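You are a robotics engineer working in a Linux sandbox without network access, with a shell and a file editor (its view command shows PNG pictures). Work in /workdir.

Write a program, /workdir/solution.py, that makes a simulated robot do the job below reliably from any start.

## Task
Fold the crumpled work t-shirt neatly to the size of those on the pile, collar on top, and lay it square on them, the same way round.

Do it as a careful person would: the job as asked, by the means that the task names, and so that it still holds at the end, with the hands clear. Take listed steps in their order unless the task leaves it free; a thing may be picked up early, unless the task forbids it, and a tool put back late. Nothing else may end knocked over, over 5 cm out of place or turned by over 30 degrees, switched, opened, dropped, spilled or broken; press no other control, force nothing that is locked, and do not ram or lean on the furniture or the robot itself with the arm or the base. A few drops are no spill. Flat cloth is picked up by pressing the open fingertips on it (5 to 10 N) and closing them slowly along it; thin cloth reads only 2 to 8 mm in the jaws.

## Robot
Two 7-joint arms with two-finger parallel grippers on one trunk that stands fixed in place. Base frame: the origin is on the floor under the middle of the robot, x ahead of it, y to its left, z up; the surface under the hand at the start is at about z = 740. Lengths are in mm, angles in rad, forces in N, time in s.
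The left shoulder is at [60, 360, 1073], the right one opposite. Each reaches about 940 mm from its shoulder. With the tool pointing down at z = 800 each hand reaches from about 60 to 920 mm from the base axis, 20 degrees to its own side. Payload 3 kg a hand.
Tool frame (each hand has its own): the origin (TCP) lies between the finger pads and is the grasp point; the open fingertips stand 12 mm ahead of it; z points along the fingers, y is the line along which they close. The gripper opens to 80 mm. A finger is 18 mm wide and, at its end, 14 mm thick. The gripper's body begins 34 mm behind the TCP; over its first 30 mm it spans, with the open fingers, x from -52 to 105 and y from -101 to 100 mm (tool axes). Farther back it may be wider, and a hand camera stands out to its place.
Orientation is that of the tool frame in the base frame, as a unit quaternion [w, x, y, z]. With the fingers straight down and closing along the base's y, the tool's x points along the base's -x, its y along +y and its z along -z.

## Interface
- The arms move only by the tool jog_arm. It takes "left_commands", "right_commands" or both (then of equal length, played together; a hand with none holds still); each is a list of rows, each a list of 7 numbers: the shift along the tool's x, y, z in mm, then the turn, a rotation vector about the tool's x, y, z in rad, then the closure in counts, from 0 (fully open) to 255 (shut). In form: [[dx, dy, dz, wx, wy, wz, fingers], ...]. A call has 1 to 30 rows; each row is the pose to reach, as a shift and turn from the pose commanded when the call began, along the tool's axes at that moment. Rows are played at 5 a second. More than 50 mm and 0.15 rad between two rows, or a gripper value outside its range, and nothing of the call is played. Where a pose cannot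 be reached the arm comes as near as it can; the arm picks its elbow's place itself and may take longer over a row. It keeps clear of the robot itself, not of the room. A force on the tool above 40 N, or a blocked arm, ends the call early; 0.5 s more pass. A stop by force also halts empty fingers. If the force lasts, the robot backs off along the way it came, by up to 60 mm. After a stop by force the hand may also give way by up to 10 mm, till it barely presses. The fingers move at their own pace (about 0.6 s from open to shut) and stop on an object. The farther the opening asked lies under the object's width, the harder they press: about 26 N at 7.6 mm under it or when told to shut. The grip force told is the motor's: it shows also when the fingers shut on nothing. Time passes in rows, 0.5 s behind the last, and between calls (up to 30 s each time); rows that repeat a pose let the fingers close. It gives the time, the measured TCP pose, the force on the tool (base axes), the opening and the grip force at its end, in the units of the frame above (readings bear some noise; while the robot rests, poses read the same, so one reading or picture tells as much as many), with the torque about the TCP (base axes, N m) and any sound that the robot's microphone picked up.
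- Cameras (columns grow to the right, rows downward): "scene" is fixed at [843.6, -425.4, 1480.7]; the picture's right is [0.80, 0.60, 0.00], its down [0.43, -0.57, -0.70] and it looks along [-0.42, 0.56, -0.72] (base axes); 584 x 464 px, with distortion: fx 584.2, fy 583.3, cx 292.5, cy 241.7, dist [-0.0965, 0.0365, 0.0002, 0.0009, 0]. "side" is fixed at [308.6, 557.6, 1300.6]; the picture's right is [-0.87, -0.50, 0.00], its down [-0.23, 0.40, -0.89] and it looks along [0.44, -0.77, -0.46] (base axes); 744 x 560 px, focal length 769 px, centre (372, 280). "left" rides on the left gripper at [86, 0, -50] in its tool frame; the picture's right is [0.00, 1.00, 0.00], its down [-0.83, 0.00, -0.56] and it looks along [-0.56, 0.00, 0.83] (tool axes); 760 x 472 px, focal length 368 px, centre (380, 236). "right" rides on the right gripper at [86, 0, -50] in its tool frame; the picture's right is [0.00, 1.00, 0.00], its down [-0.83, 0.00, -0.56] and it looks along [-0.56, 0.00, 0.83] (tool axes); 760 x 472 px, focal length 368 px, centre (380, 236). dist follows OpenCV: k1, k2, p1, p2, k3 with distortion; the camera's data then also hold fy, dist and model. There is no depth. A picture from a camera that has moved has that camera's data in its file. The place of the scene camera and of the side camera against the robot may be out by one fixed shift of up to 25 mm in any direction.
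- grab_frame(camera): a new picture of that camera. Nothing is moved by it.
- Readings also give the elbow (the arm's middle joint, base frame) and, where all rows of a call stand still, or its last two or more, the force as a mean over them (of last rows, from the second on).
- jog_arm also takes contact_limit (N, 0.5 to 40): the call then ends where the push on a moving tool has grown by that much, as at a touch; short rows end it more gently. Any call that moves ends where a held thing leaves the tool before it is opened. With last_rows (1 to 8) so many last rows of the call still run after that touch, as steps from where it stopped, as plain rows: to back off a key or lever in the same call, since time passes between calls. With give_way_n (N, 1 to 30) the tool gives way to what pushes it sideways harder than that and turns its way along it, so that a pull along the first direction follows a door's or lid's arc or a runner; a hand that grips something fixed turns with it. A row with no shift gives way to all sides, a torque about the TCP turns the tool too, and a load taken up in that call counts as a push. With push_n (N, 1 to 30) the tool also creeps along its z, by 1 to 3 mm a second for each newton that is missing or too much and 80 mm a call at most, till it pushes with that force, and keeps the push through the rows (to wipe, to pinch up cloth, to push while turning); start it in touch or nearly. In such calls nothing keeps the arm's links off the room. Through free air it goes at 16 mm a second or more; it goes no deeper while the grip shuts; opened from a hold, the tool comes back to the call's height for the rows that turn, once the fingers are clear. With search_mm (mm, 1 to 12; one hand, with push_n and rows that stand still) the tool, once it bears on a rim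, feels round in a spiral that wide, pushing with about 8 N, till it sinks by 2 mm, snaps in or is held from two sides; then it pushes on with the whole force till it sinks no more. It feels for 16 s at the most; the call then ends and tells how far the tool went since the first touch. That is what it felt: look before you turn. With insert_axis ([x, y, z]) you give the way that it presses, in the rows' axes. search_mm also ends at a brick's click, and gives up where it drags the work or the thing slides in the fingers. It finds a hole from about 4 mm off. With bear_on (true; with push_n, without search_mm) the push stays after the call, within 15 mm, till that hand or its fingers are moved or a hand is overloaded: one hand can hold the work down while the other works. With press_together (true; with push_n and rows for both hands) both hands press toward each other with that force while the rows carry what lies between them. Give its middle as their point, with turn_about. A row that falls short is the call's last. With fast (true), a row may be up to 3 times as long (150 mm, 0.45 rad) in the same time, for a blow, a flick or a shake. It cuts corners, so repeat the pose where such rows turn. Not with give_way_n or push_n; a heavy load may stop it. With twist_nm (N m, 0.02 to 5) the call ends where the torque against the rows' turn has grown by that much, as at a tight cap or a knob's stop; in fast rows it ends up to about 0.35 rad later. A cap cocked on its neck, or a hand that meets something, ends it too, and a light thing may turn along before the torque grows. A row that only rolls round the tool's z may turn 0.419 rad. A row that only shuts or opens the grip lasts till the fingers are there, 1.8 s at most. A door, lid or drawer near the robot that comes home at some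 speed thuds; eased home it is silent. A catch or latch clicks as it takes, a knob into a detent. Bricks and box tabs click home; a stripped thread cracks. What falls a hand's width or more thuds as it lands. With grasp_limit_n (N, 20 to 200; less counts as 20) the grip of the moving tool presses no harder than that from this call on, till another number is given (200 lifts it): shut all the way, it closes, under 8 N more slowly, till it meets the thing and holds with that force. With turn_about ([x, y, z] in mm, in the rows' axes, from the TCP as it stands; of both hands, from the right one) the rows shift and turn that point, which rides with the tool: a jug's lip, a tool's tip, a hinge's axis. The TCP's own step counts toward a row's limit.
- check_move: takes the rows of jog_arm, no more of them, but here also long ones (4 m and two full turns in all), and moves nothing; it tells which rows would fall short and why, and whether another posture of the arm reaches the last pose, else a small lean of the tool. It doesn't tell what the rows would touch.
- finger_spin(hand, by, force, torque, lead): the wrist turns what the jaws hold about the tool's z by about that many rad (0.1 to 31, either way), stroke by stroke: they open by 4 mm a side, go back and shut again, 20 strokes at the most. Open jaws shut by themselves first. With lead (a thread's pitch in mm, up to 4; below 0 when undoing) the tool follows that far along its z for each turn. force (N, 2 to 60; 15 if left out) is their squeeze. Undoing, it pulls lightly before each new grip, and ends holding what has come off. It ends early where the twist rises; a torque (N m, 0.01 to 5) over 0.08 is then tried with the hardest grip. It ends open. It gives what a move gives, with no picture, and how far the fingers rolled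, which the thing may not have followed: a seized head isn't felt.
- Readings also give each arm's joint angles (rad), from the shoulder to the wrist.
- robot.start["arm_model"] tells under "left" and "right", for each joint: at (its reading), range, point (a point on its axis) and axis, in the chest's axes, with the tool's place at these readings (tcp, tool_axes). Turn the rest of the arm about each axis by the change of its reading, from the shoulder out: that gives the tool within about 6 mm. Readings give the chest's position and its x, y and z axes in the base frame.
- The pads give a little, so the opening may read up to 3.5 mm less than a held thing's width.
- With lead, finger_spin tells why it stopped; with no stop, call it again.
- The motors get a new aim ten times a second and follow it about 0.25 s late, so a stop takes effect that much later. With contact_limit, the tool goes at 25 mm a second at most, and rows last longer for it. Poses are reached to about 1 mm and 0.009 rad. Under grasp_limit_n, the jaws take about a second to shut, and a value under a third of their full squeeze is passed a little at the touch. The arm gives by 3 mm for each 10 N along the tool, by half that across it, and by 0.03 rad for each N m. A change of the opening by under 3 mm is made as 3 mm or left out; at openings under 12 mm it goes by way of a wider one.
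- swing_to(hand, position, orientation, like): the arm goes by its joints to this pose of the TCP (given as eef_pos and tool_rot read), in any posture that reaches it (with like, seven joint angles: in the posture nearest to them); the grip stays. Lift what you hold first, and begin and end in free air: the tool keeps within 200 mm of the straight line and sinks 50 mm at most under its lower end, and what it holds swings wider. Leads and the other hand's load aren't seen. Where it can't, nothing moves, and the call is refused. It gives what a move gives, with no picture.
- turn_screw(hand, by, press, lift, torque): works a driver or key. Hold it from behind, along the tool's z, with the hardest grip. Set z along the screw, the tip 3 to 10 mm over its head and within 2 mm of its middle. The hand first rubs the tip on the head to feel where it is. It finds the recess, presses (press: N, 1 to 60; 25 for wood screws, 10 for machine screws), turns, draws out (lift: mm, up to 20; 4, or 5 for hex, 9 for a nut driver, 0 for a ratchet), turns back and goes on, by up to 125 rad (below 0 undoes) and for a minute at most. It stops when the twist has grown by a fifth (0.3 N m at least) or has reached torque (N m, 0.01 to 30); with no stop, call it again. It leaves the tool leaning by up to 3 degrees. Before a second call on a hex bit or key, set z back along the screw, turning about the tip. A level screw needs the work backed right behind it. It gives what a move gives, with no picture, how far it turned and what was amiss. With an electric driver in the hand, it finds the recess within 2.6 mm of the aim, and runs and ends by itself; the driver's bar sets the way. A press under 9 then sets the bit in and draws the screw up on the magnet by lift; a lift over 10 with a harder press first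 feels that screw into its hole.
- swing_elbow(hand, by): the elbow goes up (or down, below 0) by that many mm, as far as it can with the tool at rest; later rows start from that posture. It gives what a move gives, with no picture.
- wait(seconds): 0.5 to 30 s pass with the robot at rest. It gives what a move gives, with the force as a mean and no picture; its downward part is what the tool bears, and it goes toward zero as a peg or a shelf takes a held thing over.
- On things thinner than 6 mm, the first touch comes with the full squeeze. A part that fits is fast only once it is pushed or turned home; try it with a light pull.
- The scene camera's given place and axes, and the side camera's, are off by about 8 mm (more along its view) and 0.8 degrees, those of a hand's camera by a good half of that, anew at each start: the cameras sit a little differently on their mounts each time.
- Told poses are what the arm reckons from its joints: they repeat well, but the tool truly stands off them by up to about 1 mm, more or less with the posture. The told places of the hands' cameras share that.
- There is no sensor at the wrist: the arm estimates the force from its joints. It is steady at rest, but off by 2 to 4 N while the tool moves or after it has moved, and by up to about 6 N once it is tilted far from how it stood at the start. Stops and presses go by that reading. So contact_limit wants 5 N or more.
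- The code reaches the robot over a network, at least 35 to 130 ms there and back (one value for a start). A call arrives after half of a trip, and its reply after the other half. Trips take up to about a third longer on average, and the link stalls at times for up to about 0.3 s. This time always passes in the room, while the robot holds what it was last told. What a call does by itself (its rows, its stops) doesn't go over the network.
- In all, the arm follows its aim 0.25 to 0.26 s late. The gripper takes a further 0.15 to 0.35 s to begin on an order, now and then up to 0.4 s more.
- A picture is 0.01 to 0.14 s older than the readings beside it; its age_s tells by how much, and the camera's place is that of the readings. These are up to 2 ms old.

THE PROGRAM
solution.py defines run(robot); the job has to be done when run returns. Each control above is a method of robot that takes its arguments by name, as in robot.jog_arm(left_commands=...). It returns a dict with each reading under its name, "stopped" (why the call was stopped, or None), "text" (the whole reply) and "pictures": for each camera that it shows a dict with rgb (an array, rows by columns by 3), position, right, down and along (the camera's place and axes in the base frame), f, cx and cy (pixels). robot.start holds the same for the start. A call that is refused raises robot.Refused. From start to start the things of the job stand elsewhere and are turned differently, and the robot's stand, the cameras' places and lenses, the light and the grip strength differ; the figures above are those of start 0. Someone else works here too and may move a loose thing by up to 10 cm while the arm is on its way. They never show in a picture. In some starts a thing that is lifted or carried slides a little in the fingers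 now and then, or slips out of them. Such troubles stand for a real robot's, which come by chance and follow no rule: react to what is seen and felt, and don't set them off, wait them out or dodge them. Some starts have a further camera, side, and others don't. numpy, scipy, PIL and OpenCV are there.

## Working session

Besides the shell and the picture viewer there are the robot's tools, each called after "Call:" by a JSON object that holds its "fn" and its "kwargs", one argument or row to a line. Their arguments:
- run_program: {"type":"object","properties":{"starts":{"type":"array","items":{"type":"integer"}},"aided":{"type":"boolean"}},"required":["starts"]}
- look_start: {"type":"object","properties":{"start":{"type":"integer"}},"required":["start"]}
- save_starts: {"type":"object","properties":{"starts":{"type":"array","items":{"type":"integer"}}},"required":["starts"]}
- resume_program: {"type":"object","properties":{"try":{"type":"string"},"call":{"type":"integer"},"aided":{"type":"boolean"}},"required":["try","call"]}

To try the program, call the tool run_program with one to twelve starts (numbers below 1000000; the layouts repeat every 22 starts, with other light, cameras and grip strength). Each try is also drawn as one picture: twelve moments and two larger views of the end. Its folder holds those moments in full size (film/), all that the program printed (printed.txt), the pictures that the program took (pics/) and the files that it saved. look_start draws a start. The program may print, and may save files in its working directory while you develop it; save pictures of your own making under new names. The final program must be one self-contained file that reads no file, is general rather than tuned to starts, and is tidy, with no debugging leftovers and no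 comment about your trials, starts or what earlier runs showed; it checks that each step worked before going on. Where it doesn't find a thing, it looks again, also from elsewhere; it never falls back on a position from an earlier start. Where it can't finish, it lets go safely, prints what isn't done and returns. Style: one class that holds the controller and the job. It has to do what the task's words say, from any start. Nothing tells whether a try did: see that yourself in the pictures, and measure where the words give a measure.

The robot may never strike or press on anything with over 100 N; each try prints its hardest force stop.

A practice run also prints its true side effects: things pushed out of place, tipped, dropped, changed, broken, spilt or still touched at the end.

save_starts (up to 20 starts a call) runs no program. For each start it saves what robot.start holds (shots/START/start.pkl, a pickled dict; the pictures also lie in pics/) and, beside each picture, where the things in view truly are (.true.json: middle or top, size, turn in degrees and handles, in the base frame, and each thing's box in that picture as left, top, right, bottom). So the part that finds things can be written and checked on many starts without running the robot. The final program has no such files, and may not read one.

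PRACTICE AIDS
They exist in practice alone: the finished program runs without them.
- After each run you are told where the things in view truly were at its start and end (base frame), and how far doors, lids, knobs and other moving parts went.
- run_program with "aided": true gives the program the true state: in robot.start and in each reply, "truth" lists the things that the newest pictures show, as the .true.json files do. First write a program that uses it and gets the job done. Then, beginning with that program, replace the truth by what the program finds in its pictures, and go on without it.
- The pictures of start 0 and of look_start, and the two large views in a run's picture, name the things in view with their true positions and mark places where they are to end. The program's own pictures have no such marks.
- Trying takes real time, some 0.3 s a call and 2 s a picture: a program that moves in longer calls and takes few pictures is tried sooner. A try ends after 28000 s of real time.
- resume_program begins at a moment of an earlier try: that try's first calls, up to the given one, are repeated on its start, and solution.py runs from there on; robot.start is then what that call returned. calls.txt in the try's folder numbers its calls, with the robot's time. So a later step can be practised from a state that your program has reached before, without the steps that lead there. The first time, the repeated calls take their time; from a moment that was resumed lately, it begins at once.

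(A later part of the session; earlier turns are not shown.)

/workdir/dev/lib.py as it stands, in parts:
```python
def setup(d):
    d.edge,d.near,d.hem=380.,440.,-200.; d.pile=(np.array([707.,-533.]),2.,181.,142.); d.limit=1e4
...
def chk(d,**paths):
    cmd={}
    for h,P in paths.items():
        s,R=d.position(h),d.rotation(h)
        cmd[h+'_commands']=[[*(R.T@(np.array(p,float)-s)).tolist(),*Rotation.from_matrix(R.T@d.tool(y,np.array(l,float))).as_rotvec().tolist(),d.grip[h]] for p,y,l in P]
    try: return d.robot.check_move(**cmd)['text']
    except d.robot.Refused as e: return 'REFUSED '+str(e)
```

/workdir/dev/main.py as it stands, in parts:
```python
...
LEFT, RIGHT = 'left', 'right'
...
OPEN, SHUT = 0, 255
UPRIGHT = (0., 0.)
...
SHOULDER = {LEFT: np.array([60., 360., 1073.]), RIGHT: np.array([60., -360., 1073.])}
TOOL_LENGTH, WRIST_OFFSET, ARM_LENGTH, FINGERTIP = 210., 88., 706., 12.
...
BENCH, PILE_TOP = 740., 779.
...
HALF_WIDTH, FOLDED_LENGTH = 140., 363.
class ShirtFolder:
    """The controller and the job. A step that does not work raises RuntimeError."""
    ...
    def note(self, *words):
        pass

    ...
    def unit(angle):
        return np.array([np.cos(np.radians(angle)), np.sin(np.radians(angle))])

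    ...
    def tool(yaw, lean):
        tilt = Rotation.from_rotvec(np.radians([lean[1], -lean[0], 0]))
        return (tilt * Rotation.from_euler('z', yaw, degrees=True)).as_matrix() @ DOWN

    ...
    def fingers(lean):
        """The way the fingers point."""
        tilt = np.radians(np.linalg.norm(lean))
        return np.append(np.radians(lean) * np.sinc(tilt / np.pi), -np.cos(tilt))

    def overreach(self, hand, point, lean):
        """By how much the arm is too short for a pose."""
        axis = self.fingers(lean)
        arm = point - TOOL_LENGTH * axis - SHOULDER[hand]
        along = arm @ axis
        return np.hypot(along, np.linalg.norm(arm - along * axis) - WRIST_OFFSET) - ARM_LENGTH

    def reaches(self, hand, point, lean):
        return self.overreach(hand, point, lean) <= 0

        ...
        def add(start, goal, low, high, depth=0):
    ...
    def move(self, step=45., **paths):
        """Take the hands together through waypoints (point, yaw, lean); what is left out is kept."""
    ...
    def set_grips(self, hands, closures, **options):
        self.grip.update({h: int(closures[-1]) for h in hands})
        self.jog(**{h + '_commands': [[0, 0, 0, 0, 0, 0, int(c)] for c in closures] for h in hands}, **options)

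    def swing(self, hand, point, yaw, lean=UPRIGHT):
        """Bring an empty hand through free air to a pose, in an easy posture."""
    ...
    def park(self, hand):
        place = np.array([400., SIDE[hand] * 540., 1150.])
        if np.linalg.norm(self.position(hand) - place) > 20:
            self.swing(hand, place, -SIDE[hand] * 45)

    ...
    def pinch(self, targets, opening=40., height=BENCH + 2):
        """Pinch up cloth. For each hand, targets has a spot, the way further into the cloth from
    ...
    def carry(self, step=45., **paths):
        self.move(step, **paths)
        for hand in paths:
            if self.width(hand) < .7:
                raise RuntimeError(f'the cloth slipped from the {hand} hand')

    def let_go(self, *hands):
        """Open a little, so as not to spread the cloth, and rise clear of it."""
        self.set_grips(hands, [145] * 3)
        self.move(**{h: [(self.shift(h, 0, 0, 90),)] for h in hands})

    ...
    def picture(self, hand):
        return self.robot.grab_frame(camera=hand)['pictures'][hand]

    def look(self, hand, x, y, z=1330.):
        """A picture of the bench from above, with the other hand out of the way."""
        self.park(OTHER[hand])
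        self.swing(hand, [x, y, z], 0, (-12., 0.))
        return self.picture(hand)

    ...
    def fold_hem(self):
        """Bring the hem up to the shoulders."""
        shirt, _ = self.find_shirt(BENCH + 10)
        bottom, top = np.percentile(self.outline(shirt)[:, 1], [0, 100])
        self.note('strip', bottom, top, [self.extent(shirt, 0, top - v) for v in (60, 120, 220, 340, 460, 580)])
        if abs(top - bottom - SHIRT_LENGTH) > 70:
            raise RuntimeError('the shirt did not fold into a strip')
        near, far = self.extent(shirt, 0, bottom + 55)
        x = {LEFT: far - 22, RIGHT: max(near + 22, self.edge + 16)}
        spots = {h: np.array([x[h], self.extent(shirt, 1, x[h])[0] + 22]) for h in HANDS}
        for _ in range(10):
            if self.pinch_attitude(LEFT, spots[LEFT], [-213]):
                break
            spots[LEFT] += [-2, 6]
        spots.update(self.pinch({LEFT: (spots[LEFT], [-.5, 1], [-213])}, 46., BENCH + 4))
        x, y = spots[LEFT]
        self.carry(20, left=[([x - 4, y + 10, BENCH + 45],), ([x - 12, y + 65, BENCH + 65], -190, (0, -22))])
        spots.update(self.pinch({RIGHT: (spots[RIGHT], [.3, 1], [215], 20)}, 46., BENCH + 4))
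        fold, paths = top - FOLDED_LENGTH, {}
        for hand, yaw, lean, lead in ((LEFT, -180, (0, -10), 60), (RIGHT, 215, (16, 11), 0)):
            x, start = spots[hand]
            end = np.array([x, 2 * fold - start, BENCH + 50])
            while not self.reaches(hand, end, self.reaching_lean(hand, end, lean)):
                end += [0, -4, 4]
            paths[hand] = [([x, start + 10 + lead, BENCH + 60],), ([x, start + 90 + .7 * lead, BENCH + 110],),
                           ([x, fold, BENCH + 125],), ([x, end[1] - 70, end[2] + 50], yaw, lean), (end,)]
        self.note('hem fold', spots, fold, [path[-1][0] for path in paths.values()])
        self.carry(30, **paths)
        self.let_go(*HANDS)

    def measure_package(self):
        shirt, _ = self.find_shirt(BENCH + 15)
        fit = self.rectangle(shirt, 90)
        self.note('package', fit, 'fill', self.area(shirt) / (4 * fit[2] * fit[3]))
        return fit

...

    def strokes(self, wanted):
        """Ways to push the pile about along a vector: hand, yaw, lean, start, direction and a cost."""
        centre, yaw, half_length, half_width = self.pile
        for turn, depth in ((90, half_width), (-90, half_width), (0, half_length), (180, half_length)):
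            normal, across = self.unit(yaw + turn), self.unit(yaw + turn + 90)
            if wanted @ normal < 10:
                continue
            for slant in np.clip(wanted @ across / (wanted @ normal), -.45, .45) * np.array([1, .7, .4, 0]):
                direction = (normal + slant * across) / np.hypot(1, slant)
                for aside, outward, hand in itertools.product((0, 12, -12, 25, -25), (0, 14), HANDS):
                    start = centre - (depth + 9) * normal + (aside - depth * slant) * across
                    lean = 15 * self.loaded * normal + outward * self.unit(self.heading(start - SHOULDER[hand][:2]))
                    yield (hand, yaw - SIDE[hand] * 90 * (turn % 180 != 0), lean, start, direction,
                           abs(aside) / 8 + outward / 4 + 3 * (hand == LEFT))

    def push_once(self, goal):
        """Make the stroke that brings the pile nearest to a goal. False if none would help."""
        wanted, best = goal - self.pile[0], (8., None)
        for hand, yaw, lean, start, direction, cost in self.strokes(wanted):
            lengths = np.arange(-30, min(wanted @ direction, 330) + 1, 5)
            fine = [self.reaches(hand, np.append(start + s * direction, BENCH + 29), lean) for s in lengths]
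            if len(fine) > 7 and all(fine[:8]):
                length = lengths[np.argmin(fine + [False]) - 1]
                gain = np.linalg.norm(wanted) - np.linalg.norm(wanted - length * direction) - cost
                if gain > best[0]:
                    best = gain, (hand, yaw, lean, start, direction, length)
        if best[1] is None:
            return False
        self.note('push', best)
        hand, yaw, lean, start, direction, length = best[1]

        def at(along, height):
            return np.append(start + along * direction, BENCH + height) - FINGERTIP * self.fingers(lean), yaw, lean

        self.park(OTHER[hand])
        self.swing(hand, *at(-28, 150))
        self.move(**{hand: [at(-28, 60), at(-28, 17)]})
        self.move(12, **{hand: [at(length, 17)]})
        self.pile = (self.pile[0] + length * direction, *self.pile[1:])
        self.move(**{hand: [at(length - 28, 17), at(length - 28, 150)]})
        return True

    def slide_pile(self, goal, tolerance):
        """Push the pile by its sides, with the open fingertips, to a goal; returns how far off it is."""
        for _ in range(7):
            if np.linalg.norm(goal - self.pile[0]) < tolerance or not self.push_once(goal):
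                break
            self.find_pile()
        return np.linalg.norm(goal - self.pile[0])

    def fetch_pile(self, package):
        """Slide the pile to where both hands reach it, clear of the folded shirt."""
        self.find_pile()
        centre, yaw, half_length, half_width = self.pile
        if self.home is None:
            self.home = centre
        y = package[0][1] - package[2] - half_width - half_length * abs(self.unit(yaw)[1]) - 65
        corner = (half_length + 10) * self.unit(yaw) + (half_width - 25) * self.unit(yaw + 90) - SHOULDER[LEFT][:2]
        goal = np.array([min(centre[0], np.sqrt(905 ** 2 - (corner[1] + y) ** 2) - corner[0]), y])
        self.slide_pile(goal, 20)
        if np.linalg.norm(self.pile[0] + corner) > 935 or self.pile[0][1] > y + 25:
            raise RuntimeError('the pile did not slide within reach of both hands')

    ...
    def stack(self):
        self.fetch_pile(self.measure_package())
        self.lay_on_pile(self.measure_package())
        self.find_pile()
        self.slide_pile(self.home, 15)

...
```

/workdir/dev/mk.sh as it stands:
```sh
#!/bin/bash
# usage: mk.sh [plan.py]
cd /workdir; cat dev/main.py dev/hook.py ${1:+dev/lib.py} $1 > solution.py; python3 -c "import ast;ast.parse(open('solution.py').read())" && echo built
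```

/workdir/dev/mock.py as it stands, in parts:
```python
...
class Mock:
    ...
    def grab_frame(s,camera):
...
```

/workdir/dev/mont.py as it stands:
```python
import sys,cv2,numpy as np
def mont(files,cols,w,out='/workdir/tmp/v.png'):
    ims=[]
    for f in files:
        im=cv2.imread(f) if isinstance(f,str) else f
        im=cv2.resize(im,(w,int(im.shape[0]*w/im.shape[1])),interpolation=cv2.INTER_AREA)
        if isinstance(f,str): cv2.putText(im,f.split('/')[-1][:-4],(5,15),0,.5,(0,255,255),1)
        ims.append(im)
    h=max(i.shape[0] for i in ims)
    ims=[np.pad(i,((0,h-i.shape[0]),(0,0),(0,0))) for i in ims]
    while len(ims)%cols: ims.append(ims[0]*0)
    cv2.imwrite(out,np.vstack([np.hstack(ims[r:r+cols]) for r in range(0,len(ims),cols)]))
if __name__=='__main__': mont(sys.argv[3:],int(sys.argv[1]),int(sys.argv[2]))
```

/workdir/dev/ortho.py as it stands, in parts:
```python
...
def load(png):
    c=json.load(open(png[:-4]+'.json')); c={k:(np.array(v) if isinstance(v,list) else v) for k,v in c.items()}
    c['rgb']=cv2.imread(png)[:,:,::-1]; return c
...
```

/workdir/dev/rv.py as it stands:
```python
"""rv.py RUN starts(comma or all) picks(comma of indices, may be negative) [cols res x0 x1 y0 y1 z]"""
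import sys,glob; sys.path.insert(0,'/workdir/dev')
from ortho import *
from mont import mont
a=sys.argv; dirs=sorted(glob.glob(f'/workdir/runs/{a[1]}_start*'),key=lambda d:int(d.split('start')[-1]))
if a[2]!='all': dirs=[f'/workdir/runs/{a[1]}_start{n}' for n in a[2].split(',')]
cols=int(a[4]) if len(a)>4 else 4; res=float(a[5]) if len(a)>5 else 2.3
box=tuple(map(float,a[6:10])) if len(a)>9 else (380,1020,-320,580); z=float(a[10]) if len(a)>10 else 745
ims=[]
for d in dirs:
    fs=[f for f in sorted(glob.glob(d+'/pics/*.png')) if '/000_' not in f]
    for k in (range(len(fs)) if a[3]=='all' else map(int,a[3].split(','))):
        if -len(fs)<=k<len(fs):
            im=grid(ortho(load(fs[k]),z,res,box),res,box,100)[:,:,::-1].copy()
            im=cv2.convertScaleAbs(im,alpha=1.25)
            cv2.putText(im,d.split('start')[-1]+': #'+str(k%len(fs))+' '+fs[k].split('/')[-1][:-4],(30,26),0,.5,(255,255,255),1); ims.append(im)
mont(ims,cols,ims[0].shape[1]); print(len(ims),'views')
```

View /workdir/tmp/v.png

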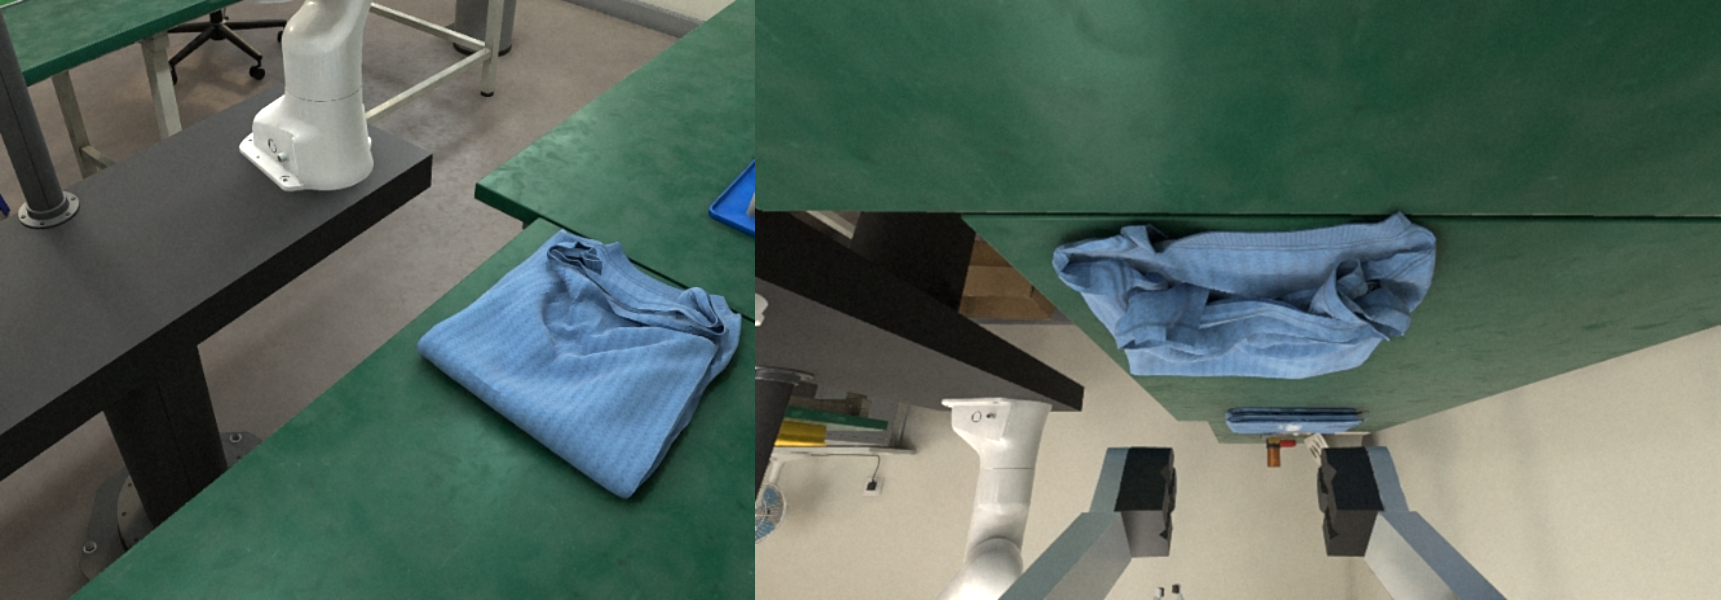

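View /workdir/runs/056_start18/film.png

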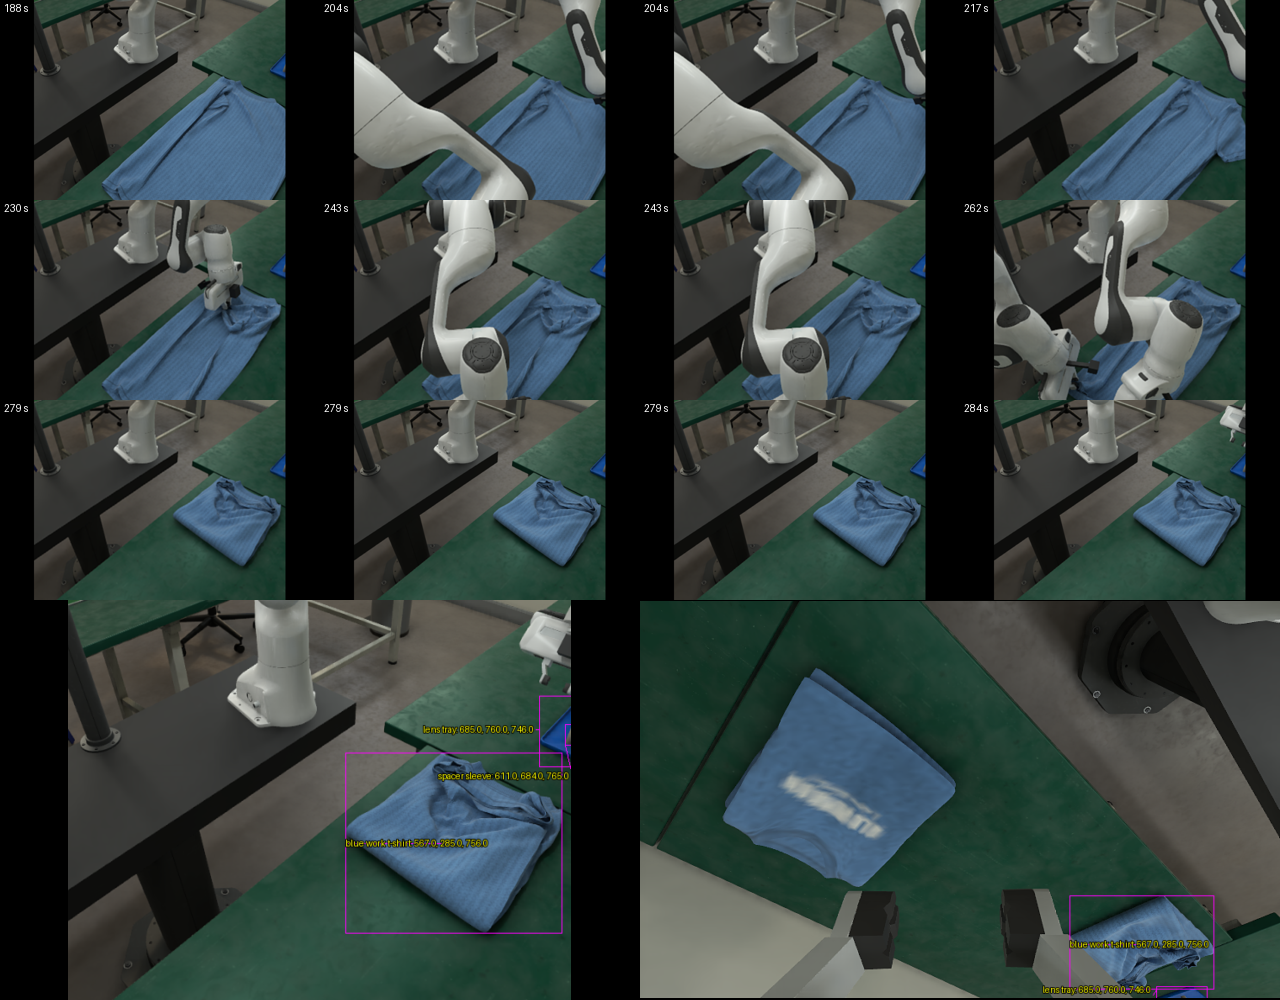

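```bash
cd /workdir && tail -8 runs/056_start18/calls.txt; cat > dev/p5.py <<'EOF'
def plan(d):
    setup(d)
    c,t,hl,hw=d.measure_package()
    goal=np.array([716.,-528.]); yaw=3.
    up=d.unit(t); m=c-(hl-14)*up
    d.park(LEFT)
    d.pinch({RIGHT:(m,up,[t-90])},56.,BENCH+8)
    high=PILE_TOP+FOLDED_LENGTH+50
    P=lambda p,z:np.append(p,z)
    d.carry(30,right=[(P(m+8*up,BENCH+60),),(P(m+50*up,BENCH+160),None,(5,15)),(P(m+130*up,BENCH+310),None,(9,23)),(P(m+150*up,high),20,(10,17))])
    d.robot.grab_frame(camera='scene')
    f=d.unit(yaw); far,near=goal+(hl+10)*f,goal-(hl-9)*f
    d.carry(35,right=[([600,50,high],60,(5,9)),([650,-200,high],90+yaw,(10,0))])
    d.swing(LEFT,[450,300,1100],-90,(0,-25)); d.picture(LEFT); d.park(LEFT)
    d.carry(35,right=[([650,goal[1],high],90+yaw,(10,0)),(P(far,high),90+yaw,(35,0))])
    d.set_grips([RIGHT],[SHUT]*5)
    d.carry(25,right=[(P(far,PILE_TOP+2*hl-10),None,(35,0)),(P(near+40*f,PILE_TOP+60),None,UPRIGHT),(P(near,PILE_TOP+35),)])
    d.loaded=True; d.let_go(RIGHT)
    d.look(RIGHT,590,-528,1270)
    d.swing(RIGHT,[716,-200,960],-90,(0,-25)); d.picture(RIGHT)
EOF
dev/mk.sh dev/p5.py
```

```text
120 268.8 s jog_arm
121 269.8 s jog_arm
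122 273.5 s swing_to
123 279.1 s swing_to
124 279.2 s grab_frame
125 279.4 s grab_frame
126 283.7 s swing_to
127 283.8 s grab_frame
built
```

Call:
{"fn": "resume_program", "kwargs": {
  "try": "056_start18",
  "call": 124,
  "aided": true
}}

```text
start 18: the program ran to its end; ended at 324 s after 22 calls; force stops 0; side effects: none; picture: runs/057_start18/film.png
truly, at the start (base frame, mm): blue work t-shirt middle [530.0, -9.0, 752.0], its own corners (two of the hem, then the upper outer ends) [[483.0, -266.0, 741.0], [630.0, -139.0, 742.0], [595.0, 147.0, 744.0], [510.0, -218.0, 741.0]], the middle of its top edge [632.0, 127.0, 742.0], 33% lying open; folded work t-shirt middle [716.0, -528.0, 769.0], turned -87.0 degrees
truly, at the end (base frame, mm): blue work t-shirt middle [749.0, -529.0, 807.0], its own corners (two of the hem, then the upper outer ends) [[837.0, -484.0, 781.0], [831.0, -560.0, 781.0], [911.0, -575.0, 803.0], [853.0, -499.0, 789.0]], the middle of its top edge [876.0, -486.0, 788.0], 20% lying open; folded work t-shirt middle [716.0, -528.0, 769.0], turned -87.0 degrees; folded work t-shirt middle [721.0, -533.0, 749.0], turned -90.0 degrees
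ok 324 155
```

```bash
cd /workdir && cut -c1-260 runs/057_start18/log.txt | tail -32; cat > dev/raw.py <<'EOF'
"""raw.py RUNDIR picks [cols h]: raw pictures side by side"""
import sys,cv2,glob,numpy as np
a=sys.argv
fs=[f for f in sorted(glob.glob(f'/workdir/runs/{a[1]}/pics/*.png')) if '/000_' not in f]
ks=range(len(fs)) if a[2]=='all' else map(int,a[2].split(','))
cols=int(a[3]) if len(a)>3 else 2; h=int(a[4]) if len(a)>4 else 500; w=int(h*760/472)
ims=[]
for k in ks:
    i=cv2.imread(fs[k]); i=cv2.convertScaleAbs(cv2.resize(i,(int(i.shape[1]*h/i.shape[0]),h)),alpha=1.3)
    c=np.zeros((h,w,3),np.uint8); c[:,:i.shape[1]]=i[:,:w]; cv2.putText(c,fs[k].split('/')[-1],(8,20),0,.6,(255,255,255),1); ims.append(c)
while len(ims)%cols: ims.append(ims[0]*0)
cv2.imwrite('/workdir/tmp/v.png',np.vstack([np.hstack(ims[i:i+cols]) for i in range(0,len(ims),cols)]))
EOF
python3 dev/raw.py 057_start18 -4,-3,-2,-1
```

```text
280   T 1 [[627 428 765] [512 372 795] [529 344 745] [545 302 748]] neck [582 456 742] open 0.28 top 800 box [[708 131 746] [687 460 748] [439 448 752] [424 143 765]]
280 package [[576 296] 91 172 142] fill 0.92
290   . pinch l:[400 540 1150] F[0, 0, -1] w34.3 r:[577 138 767] F[0, 0, 0] w55.7 
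291   . pinch l:[400 540 1150] F[0, 0, -1] w34.3 r:[578 139 757] F[0, -2, 3] w55.7 
293   . pinch l:[400 540 1150] F[0, 0, -1] w34.3 r:[578 139 757] F[-2, -2, 7] w4.1 
297   . plan l:[400 540 1150] F[-1, 0, -1] w34.3 r:[576 290 1188] F[0, -3, -3] w3.8 
300   . plan l:[400 540 1150] F[0, -1, 0] w34.3 r:[653 -199 1195] F[0, 0, -3] w3.8 
302   T 2 [[622 -168 839] [597 -266 841] [716 -258 822] [633 -188 893]] neck [647 -182 843] open 0.1 top 1205 box [[759 -254 850] [692 -115 928] [578 -149 887] [603 -343 1019]]
308   . plan l:[400 540 1150] F[-1, -1, 0] w34.3 r:[897 -519 1192] F[-1, -1, -2] w3.8 
310   . plan l:[400 540 1150] F[-1, -1, 0] w34.3 r:[897 -519 1193] F[-2, 0, -2] w3.8 
315   . plan l:[400 540 1150] F[-1, 0, 0] w34.3 r:[556 -536 813] F[1, 0, -1] w3.8 
316   . let_go l:[400 540 1150] F[-1, 0, 0] w34.3 r:[556 -538 812] F[0, 0, 0] w34.8 
317   . let_go l:[400 540 1150] F[0, -2, -1] w34.3 r:[556 -537 902] F[0, 1, -1] w34.8 
320   T 3 [[837 -484 781] [831 -560 781] [911 -575 803] [853 -499 789]] neck [876 -486 788] open 0.2 top 857 box [[905 -594 800] [900 -445 791] [563 -489 800] [570 -584 805]]
324   T 4 [[837 -484 781] [831 -560 781] [911 -575 803] [853 -499 789]] neck [876 -486 788] open 0.2 top 857 box [[905 -594 800] [900 -445 791] [563 -489 800] [570 -584 805]]
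```

View /workdir/tmp/v.png

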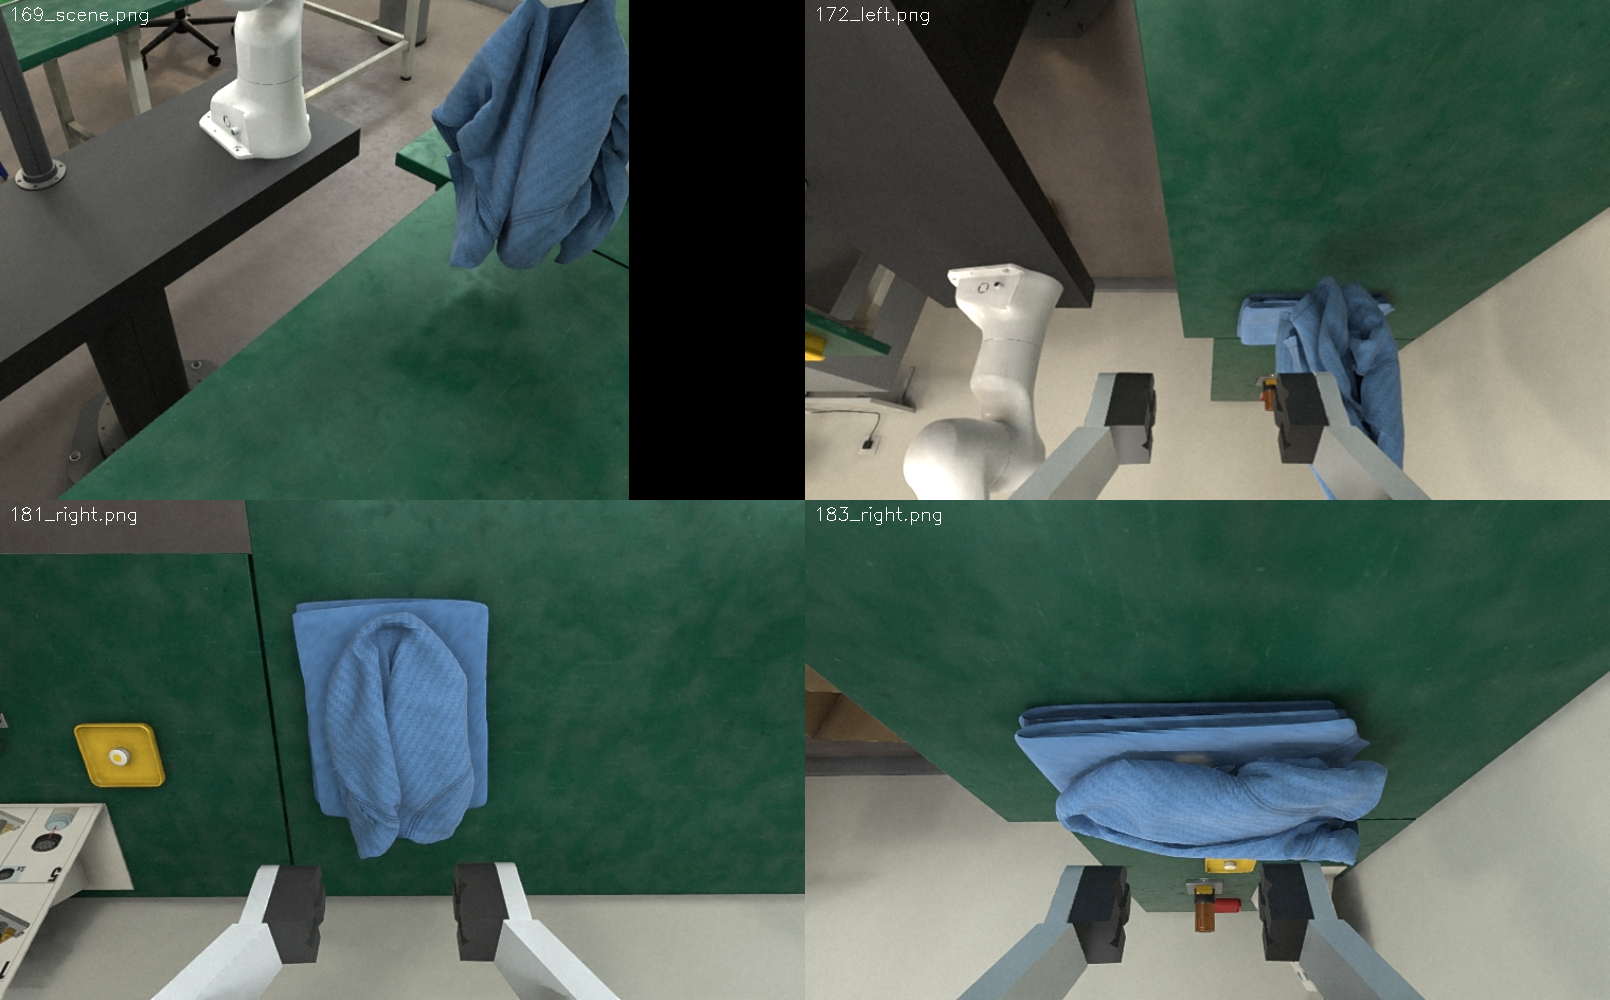

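```bash
cd /workdir && python3 - <<'EOF'
import json,glob,numpy as np,re
edge={0:534,1:430,2:490,3:476,4:474,5:425,6:578,7:360,8:490,9:380,10:482,11:390,12:470,13:430,14:532,15:470,16:418,17:386,18:390,19:380,20:485,21:482}
for n in range(24):
    L=set()
    for f in glob.glob(f'shots/{n}/**/*.true.json',recursive=True):
        t=json.load(open(f)); t=t if isinstance(t,list) else t.get('things',t)
        for x in t:
            if 'folded' in x['name']: L.add((tuple(x.get('middle',x.get('top'))),x.get('turn',x.get('turned')),tuple(x.get('size',()))))
    s=n if n in range(12) else n
    p=''
    for r in ('044','045'):
        try: p=[l for l in open(f'runs/{r}_start{n}/log.txt') if ' pile ' in l][0].strip()
        except Exception as e: pass
    m=re.findall(r'-?\d+\.?\d*',p)
    if m:
        x,y,yaw=map(float,m[1:4]); a=np.radians(yaw); side=np.array([x+np.sin(a)*152,y-np.cos(a)*152])
        print(n,'edge',edge.get(n%22),p,'r side %.0f'%np.hypot(side[0]-60,side[1]+360),sorted(L))
EOF
```

```text
Traceback (most recent call last):
  File "<stdin>", line 8, in <module>
TypeError: 'NoneType' object is not iterable
```

```bash
cd /workdir && python3 - <<'EOF'
import json,glob,numpy as np,re
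edge={0:534,1:430,2:490,3:476,4:474,5:425,6:578,7:360,8:490,9:380,10:482,11:390,12:470,13:430,14:532,15:470,16:418,17:386,18:390,19:380,20:485,21:482}
f=glob.glob('shots/0/**/*.true.json',recursive=True)[0]; print(open(f).read()[:900])
for n in range(24):
    p=''
    for r in ('044','045'):
        try: p=[l for l in open(f'runs/{r}_start{n}/log.txt') if ' pile ' in l][0].strip()
        except Exception as e: pass
    m=re.findall(r'-?\d+\.?\d*',p)
    if m:
        x,y,yaw=map(float,m[1:4]); a=np.radians(yaw); side=np.array([x+np.sin(a)*152,y-np.cos(a)*152])
        print(n,'edge',edge.get(n%22),p,'r side %.0f'%np.hypot(side[0]-60,side[1]+360))
EOF
```

```text
{"time_s": 0.0, "things": [{"name": "blue work t-shirt", "centre": [704.0, 23.0, 752.0], "corners": [[854.0, 215.0, 742.0], [707.0, 310.0, 758.0], [548.0, -189.0, 750.0], [758.0, -225.0, 753.0]], "top_z": 792.0, "own_corners": [[614.0, -223.0, 741.0], [780.0, -123.0, 742.0], [794.0, 165.0, 744.0], [648.0, -180.0, 741.0]], "lies_open": 0.33, "neck": [828.0, 139.0, 742.0], "box": [53, 324, 502, 560]}, {"name": "folded work t-shirt", "centre": [790.0, -491.0, 769.0], "size": [286.0, 372.0, 20.0], "yaw": -93.0, "tilt": 0, "foot_top_z": [760.0, 779.0], "box": [312, 194, 565, 302]}]}
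0 edge 534 5 pile [[783 -498] -2 185 144] r side 774
1 edge 430 5 pile [[730 -548] 11.5 181 141] r side 777
2 edge 490 5 pile [[714 -446] 0 182 142] r side 696
3 edge 476 5 pile [[741 -512] 2 185 144] r side 751
4 edge 474 4 pile [[696 -385] 0 178 141] r side 660
5 edge 425 5 pile [[666 -544] 2 181 142] r side 698
6 edge 578 5 pile [[810 -454] 0 188 146] r side 789
7 edge 360 5 pile [[595 -511] -5 180 143] r side 603
8 edge 490 5 pile [[737 -449] -10.5 180 143] r side 692
9 edge 380 4 pile [[671 -402] -5.5 181 144] r side 627
10 edge 482 5 pile [[746 -613] 0 180 139] r side 797
11 edge 390 5 pile [[669 -395] -5 179 144] r side 624
12 edge 470 5 pile [[719 -527] 0 181 141] r side 732
13 edge 430 5 pile [[649 -452] 3.5 181 144] r side 646
14 edge 532 5 pile [[806 -527] -1 179 139] r side 809
15 edge 470 5 pile [[783 -415] 8 181 143] r side 772
16 edge 418 5 pile [[705 -457] -4.5 177 141] r side 680
17 edge 386 5 pile [[678 -492] 4.5 181 143] r side 691
18 edge 390 5 pile [[702 -535] 3.5 179 140] r side 729
19 edge 380 5 pile [[701 -435] 9.5 179 142] r side 703
20 edge 485 5 pile [[769 -451] 4.5 181 142] r side 761
21 edge 482 5 pile [[765 -449] -1 180 141] r side 743
22 edge 534 5 pile [[780 -486] -2.5 181 141] r side 766
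23 edge 430 5 pile [[732 -541] 11.5 180 140] r side 776
```

```bash
cd /workdir && python3 - <<'EOF'
import sys; sys.path.insert(0,'dev')
import numpy as np, main as M
d=M.ShirtFolder.__new__(M.ShirtFolder)
for lean in ((0,-20),(0,-25),(0,-30),(8,-25),(8,-30)):
    out=[]
    for y in (60,40,20,0,-50,-150,-250,-350,-470):
        xs=[x for x in range(400,950,2) if d.reaches('right',np.array([x,y,748.])-12*d.fingers(np.array(lean,float)),np.array(lean,float))]
        out.append(max(xs))
    print(lean,out)
for lean in ((0,0),(8,0),(0,-10),(8,-10),(0,10)):
    out=[]
    for y in (-790,-700,-600,-500,-400,-300):
        xs=[x for x in range(400,950,2) if d.reaches('right',np.array([x,y,748.])-12*d.fingers(np.array(lean,float)),np.array(lean,float))]
        out.append(max(xs))
    print(lean,out)
EOF
```

```text
(0, -20) [668, 684, 698, 712, 744, 790, 822, 840, 842]
(0, -25) [650, 668, 684, 698, 732, 782, 816, 836, 842]
(0, -30) [632, 650, 666, 682, 718, 772, 810, 832, 840]
(8, -25) [682, 698, 714, 728, 760, 812, 844, 864, 868]
(8, -30) [662, 682, 698, 714, 748, 802, 838, 860, 868]
(0, 0) [718, 768, 808, 832, 844, 844]
(8, 0) [746, 796, 836, 860, 872, 870]
(0, -10) [738, 784, 818, 838, 844, 840]
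(8, -10) [766, 810, 844, 866, 872, 866]
(0, 10) [692, 748, 794, 824, 842, 844]
```

```bash
cd /workdir && python3 - <<'EOF'
s=open('dev/main.py').read()
a=s.index('    def strokes(self'); b=s.index('    def slide_pile(self')
new='''    def strokes(self, wanted):
        """Ways to push the pile about along a vector: yaw, lean, start, direction and a cost.
        The fingers lean so that they touch only the lowest shirt, which carries the others."""
        centre, _, half_length, half_width = self.pile
        tilt, outward = (28, 4) if self.loaded else (8, 8)
        for turn, depth in ((90, half_width), (-90, half_width), (0, half_length), (180, half_length)):
            angle = self.home[1] + turn
            normal, across = self.unit(angle), self.unit(angle + 90)
            if wanted @ normal < 10:
                continue
            for slant in np.clip(wanted @ across / (wanted @ normal), -.45, .45) * np.array([1, .7, .4, 0]):
                direction = (normal + slant * across) / np.hypot(1, slant)
                for aside, bend in itertools.product((0, 10, -10, 20, -20), (0, outward)):
                    start = centre - (depth + 10) * normal + (aside - depth * slant) * across
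                    lean = tilt * normal + bend * across * np.sign(across @ (start - SHOULDER[RIGHT][:2]))
                    yield (angle + 315) % 360 - 135, lean, start, direction, abs(aside) / 5 + bend / 2

    def push_once(self, goal):
        """Make the stroke that brings the pile nearest to a goal. False if none would help."""
        wanted, best = goal - self.pile[0], (8., None)
        for yaw, lean, start, direction, cost in self.strokes(wanted):
            lowest = np.abs(self.tool(yaw, lean)[2, :2]) @ [9, 46]
            start = np.append(start, BENCH + 3.5 + lowest) - FINGERTIP * self.fingers(lean)
            direction = np.append(direction, 0)
            lengths = np.arange(-25, min(wanted @ direction[:2], 330) + 1, 5)
            fine = [self.reaches(RIGHT, start + length * direction, lean) for length in lengths]
            if len(fine) > 6 and all(fine[:7]):
                length = lengths[np.argmin(fine + [False]) - 1]
                gain = np.linalg.norm(wanted) - np.linalg.norm(wanted - length * direction[:2]) - cost
                if gain > best[0]:
                    best = gain, (yaw, lean, start, direction, length)
        if best[1] is None:
            return False
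        self.note('push', best)
        yaw, lean, start, direction, length = best[1]
        before, end = start - 25 * direction, start + length * direction
        self.park(LEFT)
        self.swing(RIGHT, before + [0, 0, 140], yaw, lean)
        self.grip[RIGHT] = 50
        self.move(right=[(before + [0, 0, rise], yaw, lean) for rise in (90, 45, 15, 0)])
        self.move(14, right=[(end, yaw, lean)])
        self.pile = (self.pile[0] + length * direction[:2], *self.pile[1:])
        self.move(right=[(end - 25 * direction,), (end - 25 * direction + [0, 0, 140],)])
        return True

'''
s=s[:a]+new+s[b:]
s=s.replace("            self.home = centre\n","            self.home = centre, yaw\n").replace("self.slide_pile(self.home, 15)","self.slide_pile(self.home[0], 15)")
s=s.replace("fold, paths = top - FOLDED_LENGTH, {}","fold, paths = top - FOLDED_LENGTH - 15, {}")
open('dev/main.py','w').write(s)
EOF
cat > dev/p5.py <<'EOF'
def plan(d):
    setup(d)
    d.stack()
    d.swing(RIGHT,[716,-200,960],-90,(0,-25)); d.picture(RIGHT)
EOF
dev/mk.sh dev/p5.py
```

```text
built
```

Call:
{"fn": "resume_program", "kwargs": {
  "try": "056_start18",
  "call": 124,
  "aided": true
}}

```text
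start 18: the program ran to its end; ended at 327 s after 23 calls; force stops 0; side effects: work pile was pushed out of place; picture: runs/058_start18/film.png
truly, at the start (base frame, mm): blue work t-shirt middle [530.0, -9.0, 752.0], its own corners (two of the hem, then the upper outer ends) [[483.0, -266.0, 741.0], [630.0, -139.0, 742.0], [595.0, 147.0, 744.0], [510.0, -218.0, 741.0]], the middle of its top edge [632.0, 127.0, 742.0], 33% lying open; folded work t-shirt middle [716.0, -528.0, 769.0], turned -87.0 degrees
truly, at the end (base frame, mm): blue work t-shirt middle [567.0, 285.0, 756.0], its own corners (two of the hem, then the upper outer ends) [[627.0, 428.0, 765.0], [512.0, 372.0, 795.0], [529.0, 344.0, 745.0], [545.0, 302.0, 748.0]], the middle of its top edge [582.0, 456.0, 742.0], 28% lying open; folded work t-shirt middle [705.0, -86.0, 769.0], turned -85.0 degrees; folded work t-shirt middle [710.0, -82.0, 749.0], turned -87.0 degrees
EXC 327 RuntimeError('the right hand did not reach [455. 143. 880.]')
```

```bash
cd /workdir && cut -c1-260 runs/058_start18/log.txt | tail -70; python3 dev/rv.py 058 18 all 4 2.2 380 1000 -720 500 780
```

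```text
280   T 1 [[627 428 765] [512 372 795] [529 344 745] [545 302 748]] neck [582 456 742] open 0.28 top 800 box [[708 131 746] [687 460 748] [439 448 752] [424 143 765]]
280 package [[577 298] 90 172 143] fill 0.92
286   T 2 [[627 428 765] [512 372 795] [529 344 745] [545 302 748]] neck [582 456 742] open 0.28 top 800 box [[708 131 746] [687 460 748] [439 448 752] [424 143 765]]
286 pile [[704 -535] 2 178 141]
286 push [330 [-88 [-0.28 8] [704 -688 757] [-0 1 0] 330]]
290   . push_once l:[400 540 1150] F[0, 1, 0] w34.3 r:[705 -713 756] F[1, -1, 0] w64.8 
296   . push_once l:[400 540 1150] F[-1, 0, -1] w34.3 r:[706 -357 755] F[1, -2, -1] w64.8 
298   . push_once l:[400 540 1150] F[0, 0, -1] w34.3 r:[704 -384 896] F[0, -1, -2] w64.8 
300   T 3 [[627 428 765] [512 372 795] [529 344 745] [545 302 748]] neck [582 456 742] open 0.28 top 800 box [[708 131 746] [687 460 748] [439 448 752] [424 143 765]]
300 pile [[693 -210] 5.5 178 139]
300 push [120 [-88 [-0.28 8] [682 -361 757] [0.08 1 0] 120]]
304   . push_once l:[400 540 1150] F[0, 0, 0] w34.3 r:[680 -386 757] F[0, -1, 0] w64.8 
307   . push_once l:[400 540 1150] F[1, 0, 1] w34.3 r:[692 -240 755] F[0, -2, -1] w64.8 
308   . push_once l:[400 540 1150] F[0, 0, 0] w34.3 r:[690 -267 897] F[1, -1, -1] w64.8 
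311   T 4 [[627 428 765] [512 372 795] [529 344 745] [545 302 748]] neck [582 456 742] open 0.28 top 800 box [[708 131 746] [687 460 748] [439 448 752] [424 143 765]]
311 pile [[692 -94] 6 178 139]
317   T 5 [[627 428 765] [512 372 795] [529 344 745] [545 302 748]] neck [582 456 742] open 0.28 top 800 box [[708 131 746] [687 460 748] [439 448 752] [424 143 765]]
317 package [[577 298] 90 172 143] fill 0.92
322 swing refused right [455 143 880] 15 [4.83 1.29]
327   . swing l:[697 143 880] F[0, 1, 1] w34.3 r:[449 96 898] F[-1, -1, -1] w55.7  right hand out of reach, approached as far as the arm can: row 16 (row 16: the arm would meet the other arm; short by 7.0 mm and 0.0 rad)
Traceback (most recent call last):
  File "solution.py", line 195, in swing
    self.state = self.robot.swing_to(hand=hand, position=point.tolist(), orientation=[w, x, y, z],
                 ~~~~~~~~~~~~~~~~~~~^^^^^^^^^^^^^^^^^^^^^^^^^^^^^^^^^^^^^^^^^^^^^^^^^^^^^^^^^^^^^^
Refused: it found no way there; nothing moved

During handling of the above exception, another exception occurred:

Traceback (most recent call last):
  File "solution.py", line 844, in run
    try: plan(d); print('ok',round(d.state['clock']),round(time.time()-d.t0))
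         ~~~~^^^
  File "solution.py", line 876, in plan
    d.stack()
    ~~~~~~~^^
  File "solution.py", line 791, in stack
    self.lay_on_pile(self.measure_package())
    ~~~~~~~~~~~~~~~~^^^^^^^^^^^^^^^^^^^^^^^^
  File "solution.py", line 736, in lay_on_pile
    self.pinch({LEFT: (middle + offset[LEFT] * across, up, [turned - 269]),
    ~~~~~~~~~~^^^^^^^^^^^^^^^^^^^^^^^^^^^^^^^^^^^^^^^^^^^^^^^^^^^^^^^^^^^^^
  File "solution.py", line 234, in pinch
    self.swing(hand, *paths[hand][0])
    ~~~~~~~~~~^^^^^^^^^^^^^^^^^^^^^^^
  File "solution.py", line 199, in swing
    self.move(**{hand: [(point, yaw, lean)]})
    ~~~~~~~~~^^^^^^^^^^^^^^^^^^^^^^^^^^^^^^^^
  File "solution.py", line 178, in move
    raise RuntimeError(f'the {hand} hand did not reach {part[-1][hand][0].round()}')
RuntimeError: the right hand did not reach [455. 143. 880.]
6 views
```

View /workdir/tmp/v.png

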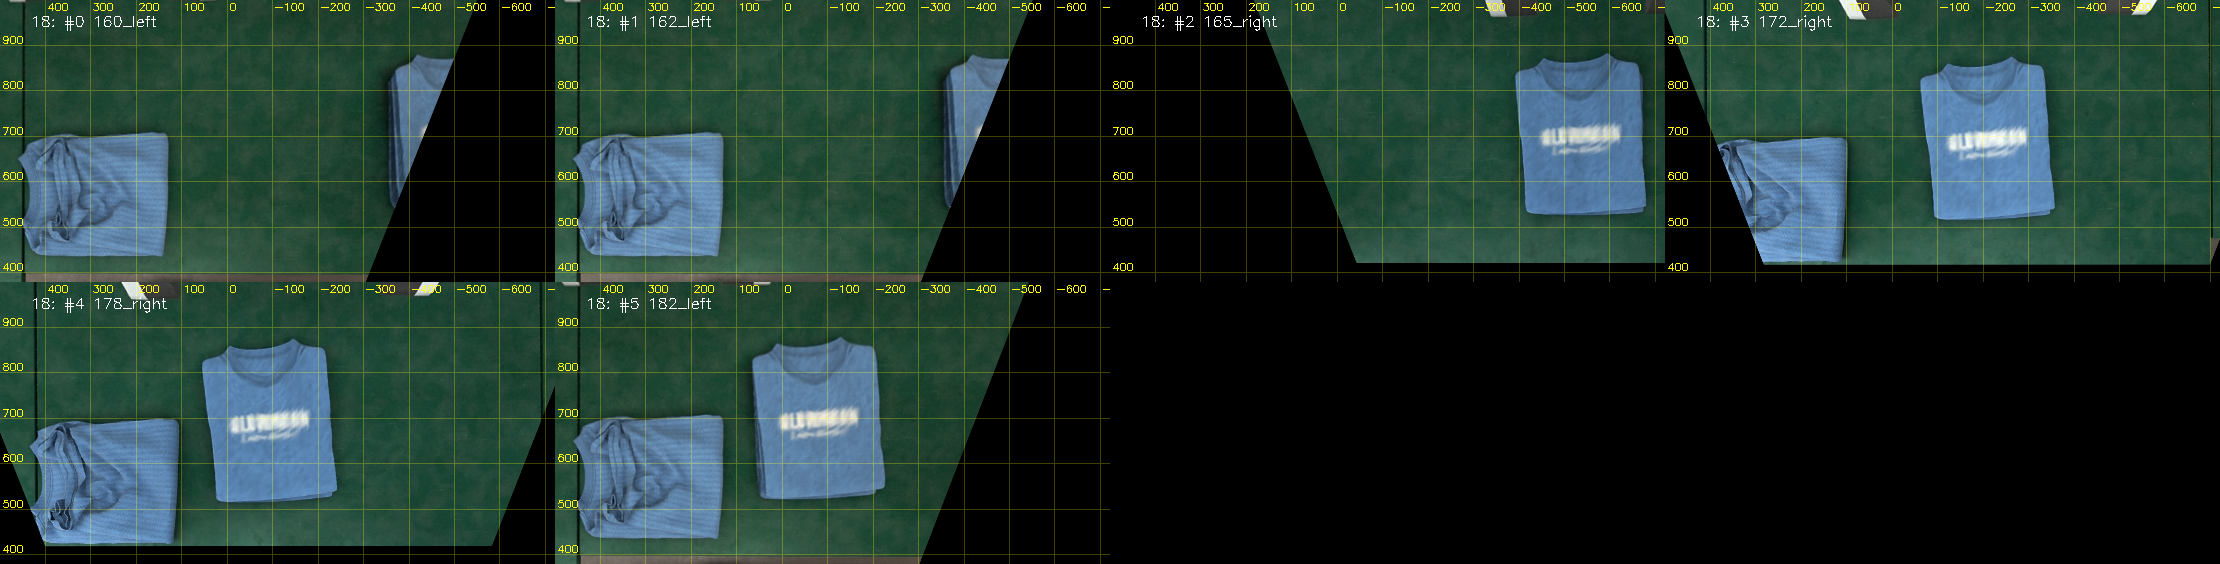

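```bash
cd /workdir && cat > dev/p4.py <<'EOF'
import re
def plan(d):
    setup(d)
    U=d.unit
    for xr,xl,y in ((460,697,110),(548,755,140)):
      for ly,lt in ((-180,0),(-180,-15),(-205,10),(-205,22),(-160,-15)):
        ll=lt*U(ly+180)
        pl=np.array([xl,y,775.])-12*d.fingers(ll)
        if not d.reaches(LEFT,pl,ll): d.note('no reach',xl,y,ly,d.overreach(LEFT,pl,ll)); continue
        d.park(RIGHT)
        d.swing(LEFT,pl+[0,0,100],ly,ll)
        d.swing(RIGHT,[xr-60,y-200,900],20,20*U(20))
        out=[]
        for ry,rt in ((0,20),(15,20),(30,20),(45,20)):
            rl=rt*U(ry); pr=np.array([xr,y,775.])-12*d.fingers(rl)
            PR=[(pr+[-60,-100,100],ry,rl)]+[(pr+[k,0,100],ry,rl) for k in range(-60,121,10)]
            t=chk(d,right=PR); m=re.search(r'row (\d+): (.{0,25})',t)
            out.append(f'{ry}/{rt}: '+(f'{-60+10*(int(m[1])-2)} {m[2]}' if m else 'all'))
        d.note(xr,xl,y,'L',ly,lt,out)
EOF
dev/mk.sh dev/p4.py
```

```text
built
```

Call:
{"fn": "resume_program", "kwargs": {
  "try": "056_start18",
  "call": 124,
  "aided": true
}}

```text
start 18: the program ran to its end; ended at 372 s after 69 calls; force stops 0; side effects: none; picture: runs/059_start18/film.png
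truly, at the start (base frame, mm): blue work t-shirt middle [530.0, -9.0, 752.0], its own corners (two of the hem, then the upper outer ends) [[483.0, -266.0, 741.0], [630.0, -139.0, 742.0], [595.0, 147.0, 744.0], [510.0, -218.0, 741.0]], the middle of its top edge [632.0, 127.0, 742.0], 33% lying open; folded work t-shirt middle [716.0, -528.0, 769.0], turned -87.0 degrees
truly, at the end (base frame, mm): blue work t-shirt middle [567.0, 285.0, 756.0], its own corners (two of the hem, then the upper outer ends) [[627.0, 428.0, 765.0], [512.0, 372.0, 795.0], [529.0, 344.0, 745.0], [545.0, 302.0, 748.0]], the middle of its top edge [582.0, 456.0, 742.0], 28% lying open
ok 372 58
```

```bash
cd /workdir && cut -c1-300 runs/059_start18/log.txt
```

```text
288 460 697 110 L -180 0 [0/20: 80 the arm would meet the ot 15/20: 80 the arm would meet the ot 30/20: 80 the arm would meet the ot 45/20: 80 the arm would meet the ot]
297 460 697 110 L -180 -15 [0/20: all 15/20: all 30/20: all 45/20: all]
307 460 697 110 L -205 10 [0/20: 50 the arm would meet the ot 15/20: 60 the arm would meet the ot 30/20: 60 the arm would meet the ot 45/20: 50 the arm would meet the ot]
316 460 697 110 L -205 22 [0/20: 10 the arm would meet the ot 15/20: 20 the arm would meet the ot 30/20: 10 the arm would meet the ot 45/20: 10 the arm would meet the ot]
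326 460 697 110 L -160 -15 [0/20: all 15/20: all 30/20: all 45/20: all]
334 548 755 140 L -180 0 [0/20: 20 the arm would meet the ot 15/20: 20 the arm would meet the ot 30/20: 30 the arm would meet the ot 45/20: 30 the arm would meet the ot]
344 548 755 140 L -180 -15 [0/20: 50 the arm would meet the ot 15/20: 60 the arm would meet the ot 30/20: 70 the arm would meet the ot 45/20: 80 the arm would meet the ot]
353 548 755 140 L -205 10 [0/20: 10 the arm would meet the ot 15/20: 20 the arm would meet the ot 30/20: 20 the arm would meet the ot 45/20: 20 the arm would meet the ot]
362 548 755 140 L -205 22 [0/20: -20 the arm would meet the ot 15/20: -20 the arm would meet the ot 30/20: -20 the arm would meet the ot 45/20: -20 the arm would meet the ot]
372 548 755 140 L -160 -15 [0/20: 70 the arm would meet the ot 15/20: 90 the arm would meet the ot 30/20: 100 the arm would meet the ot 45/20: 110 the arm would meet the ot]
```

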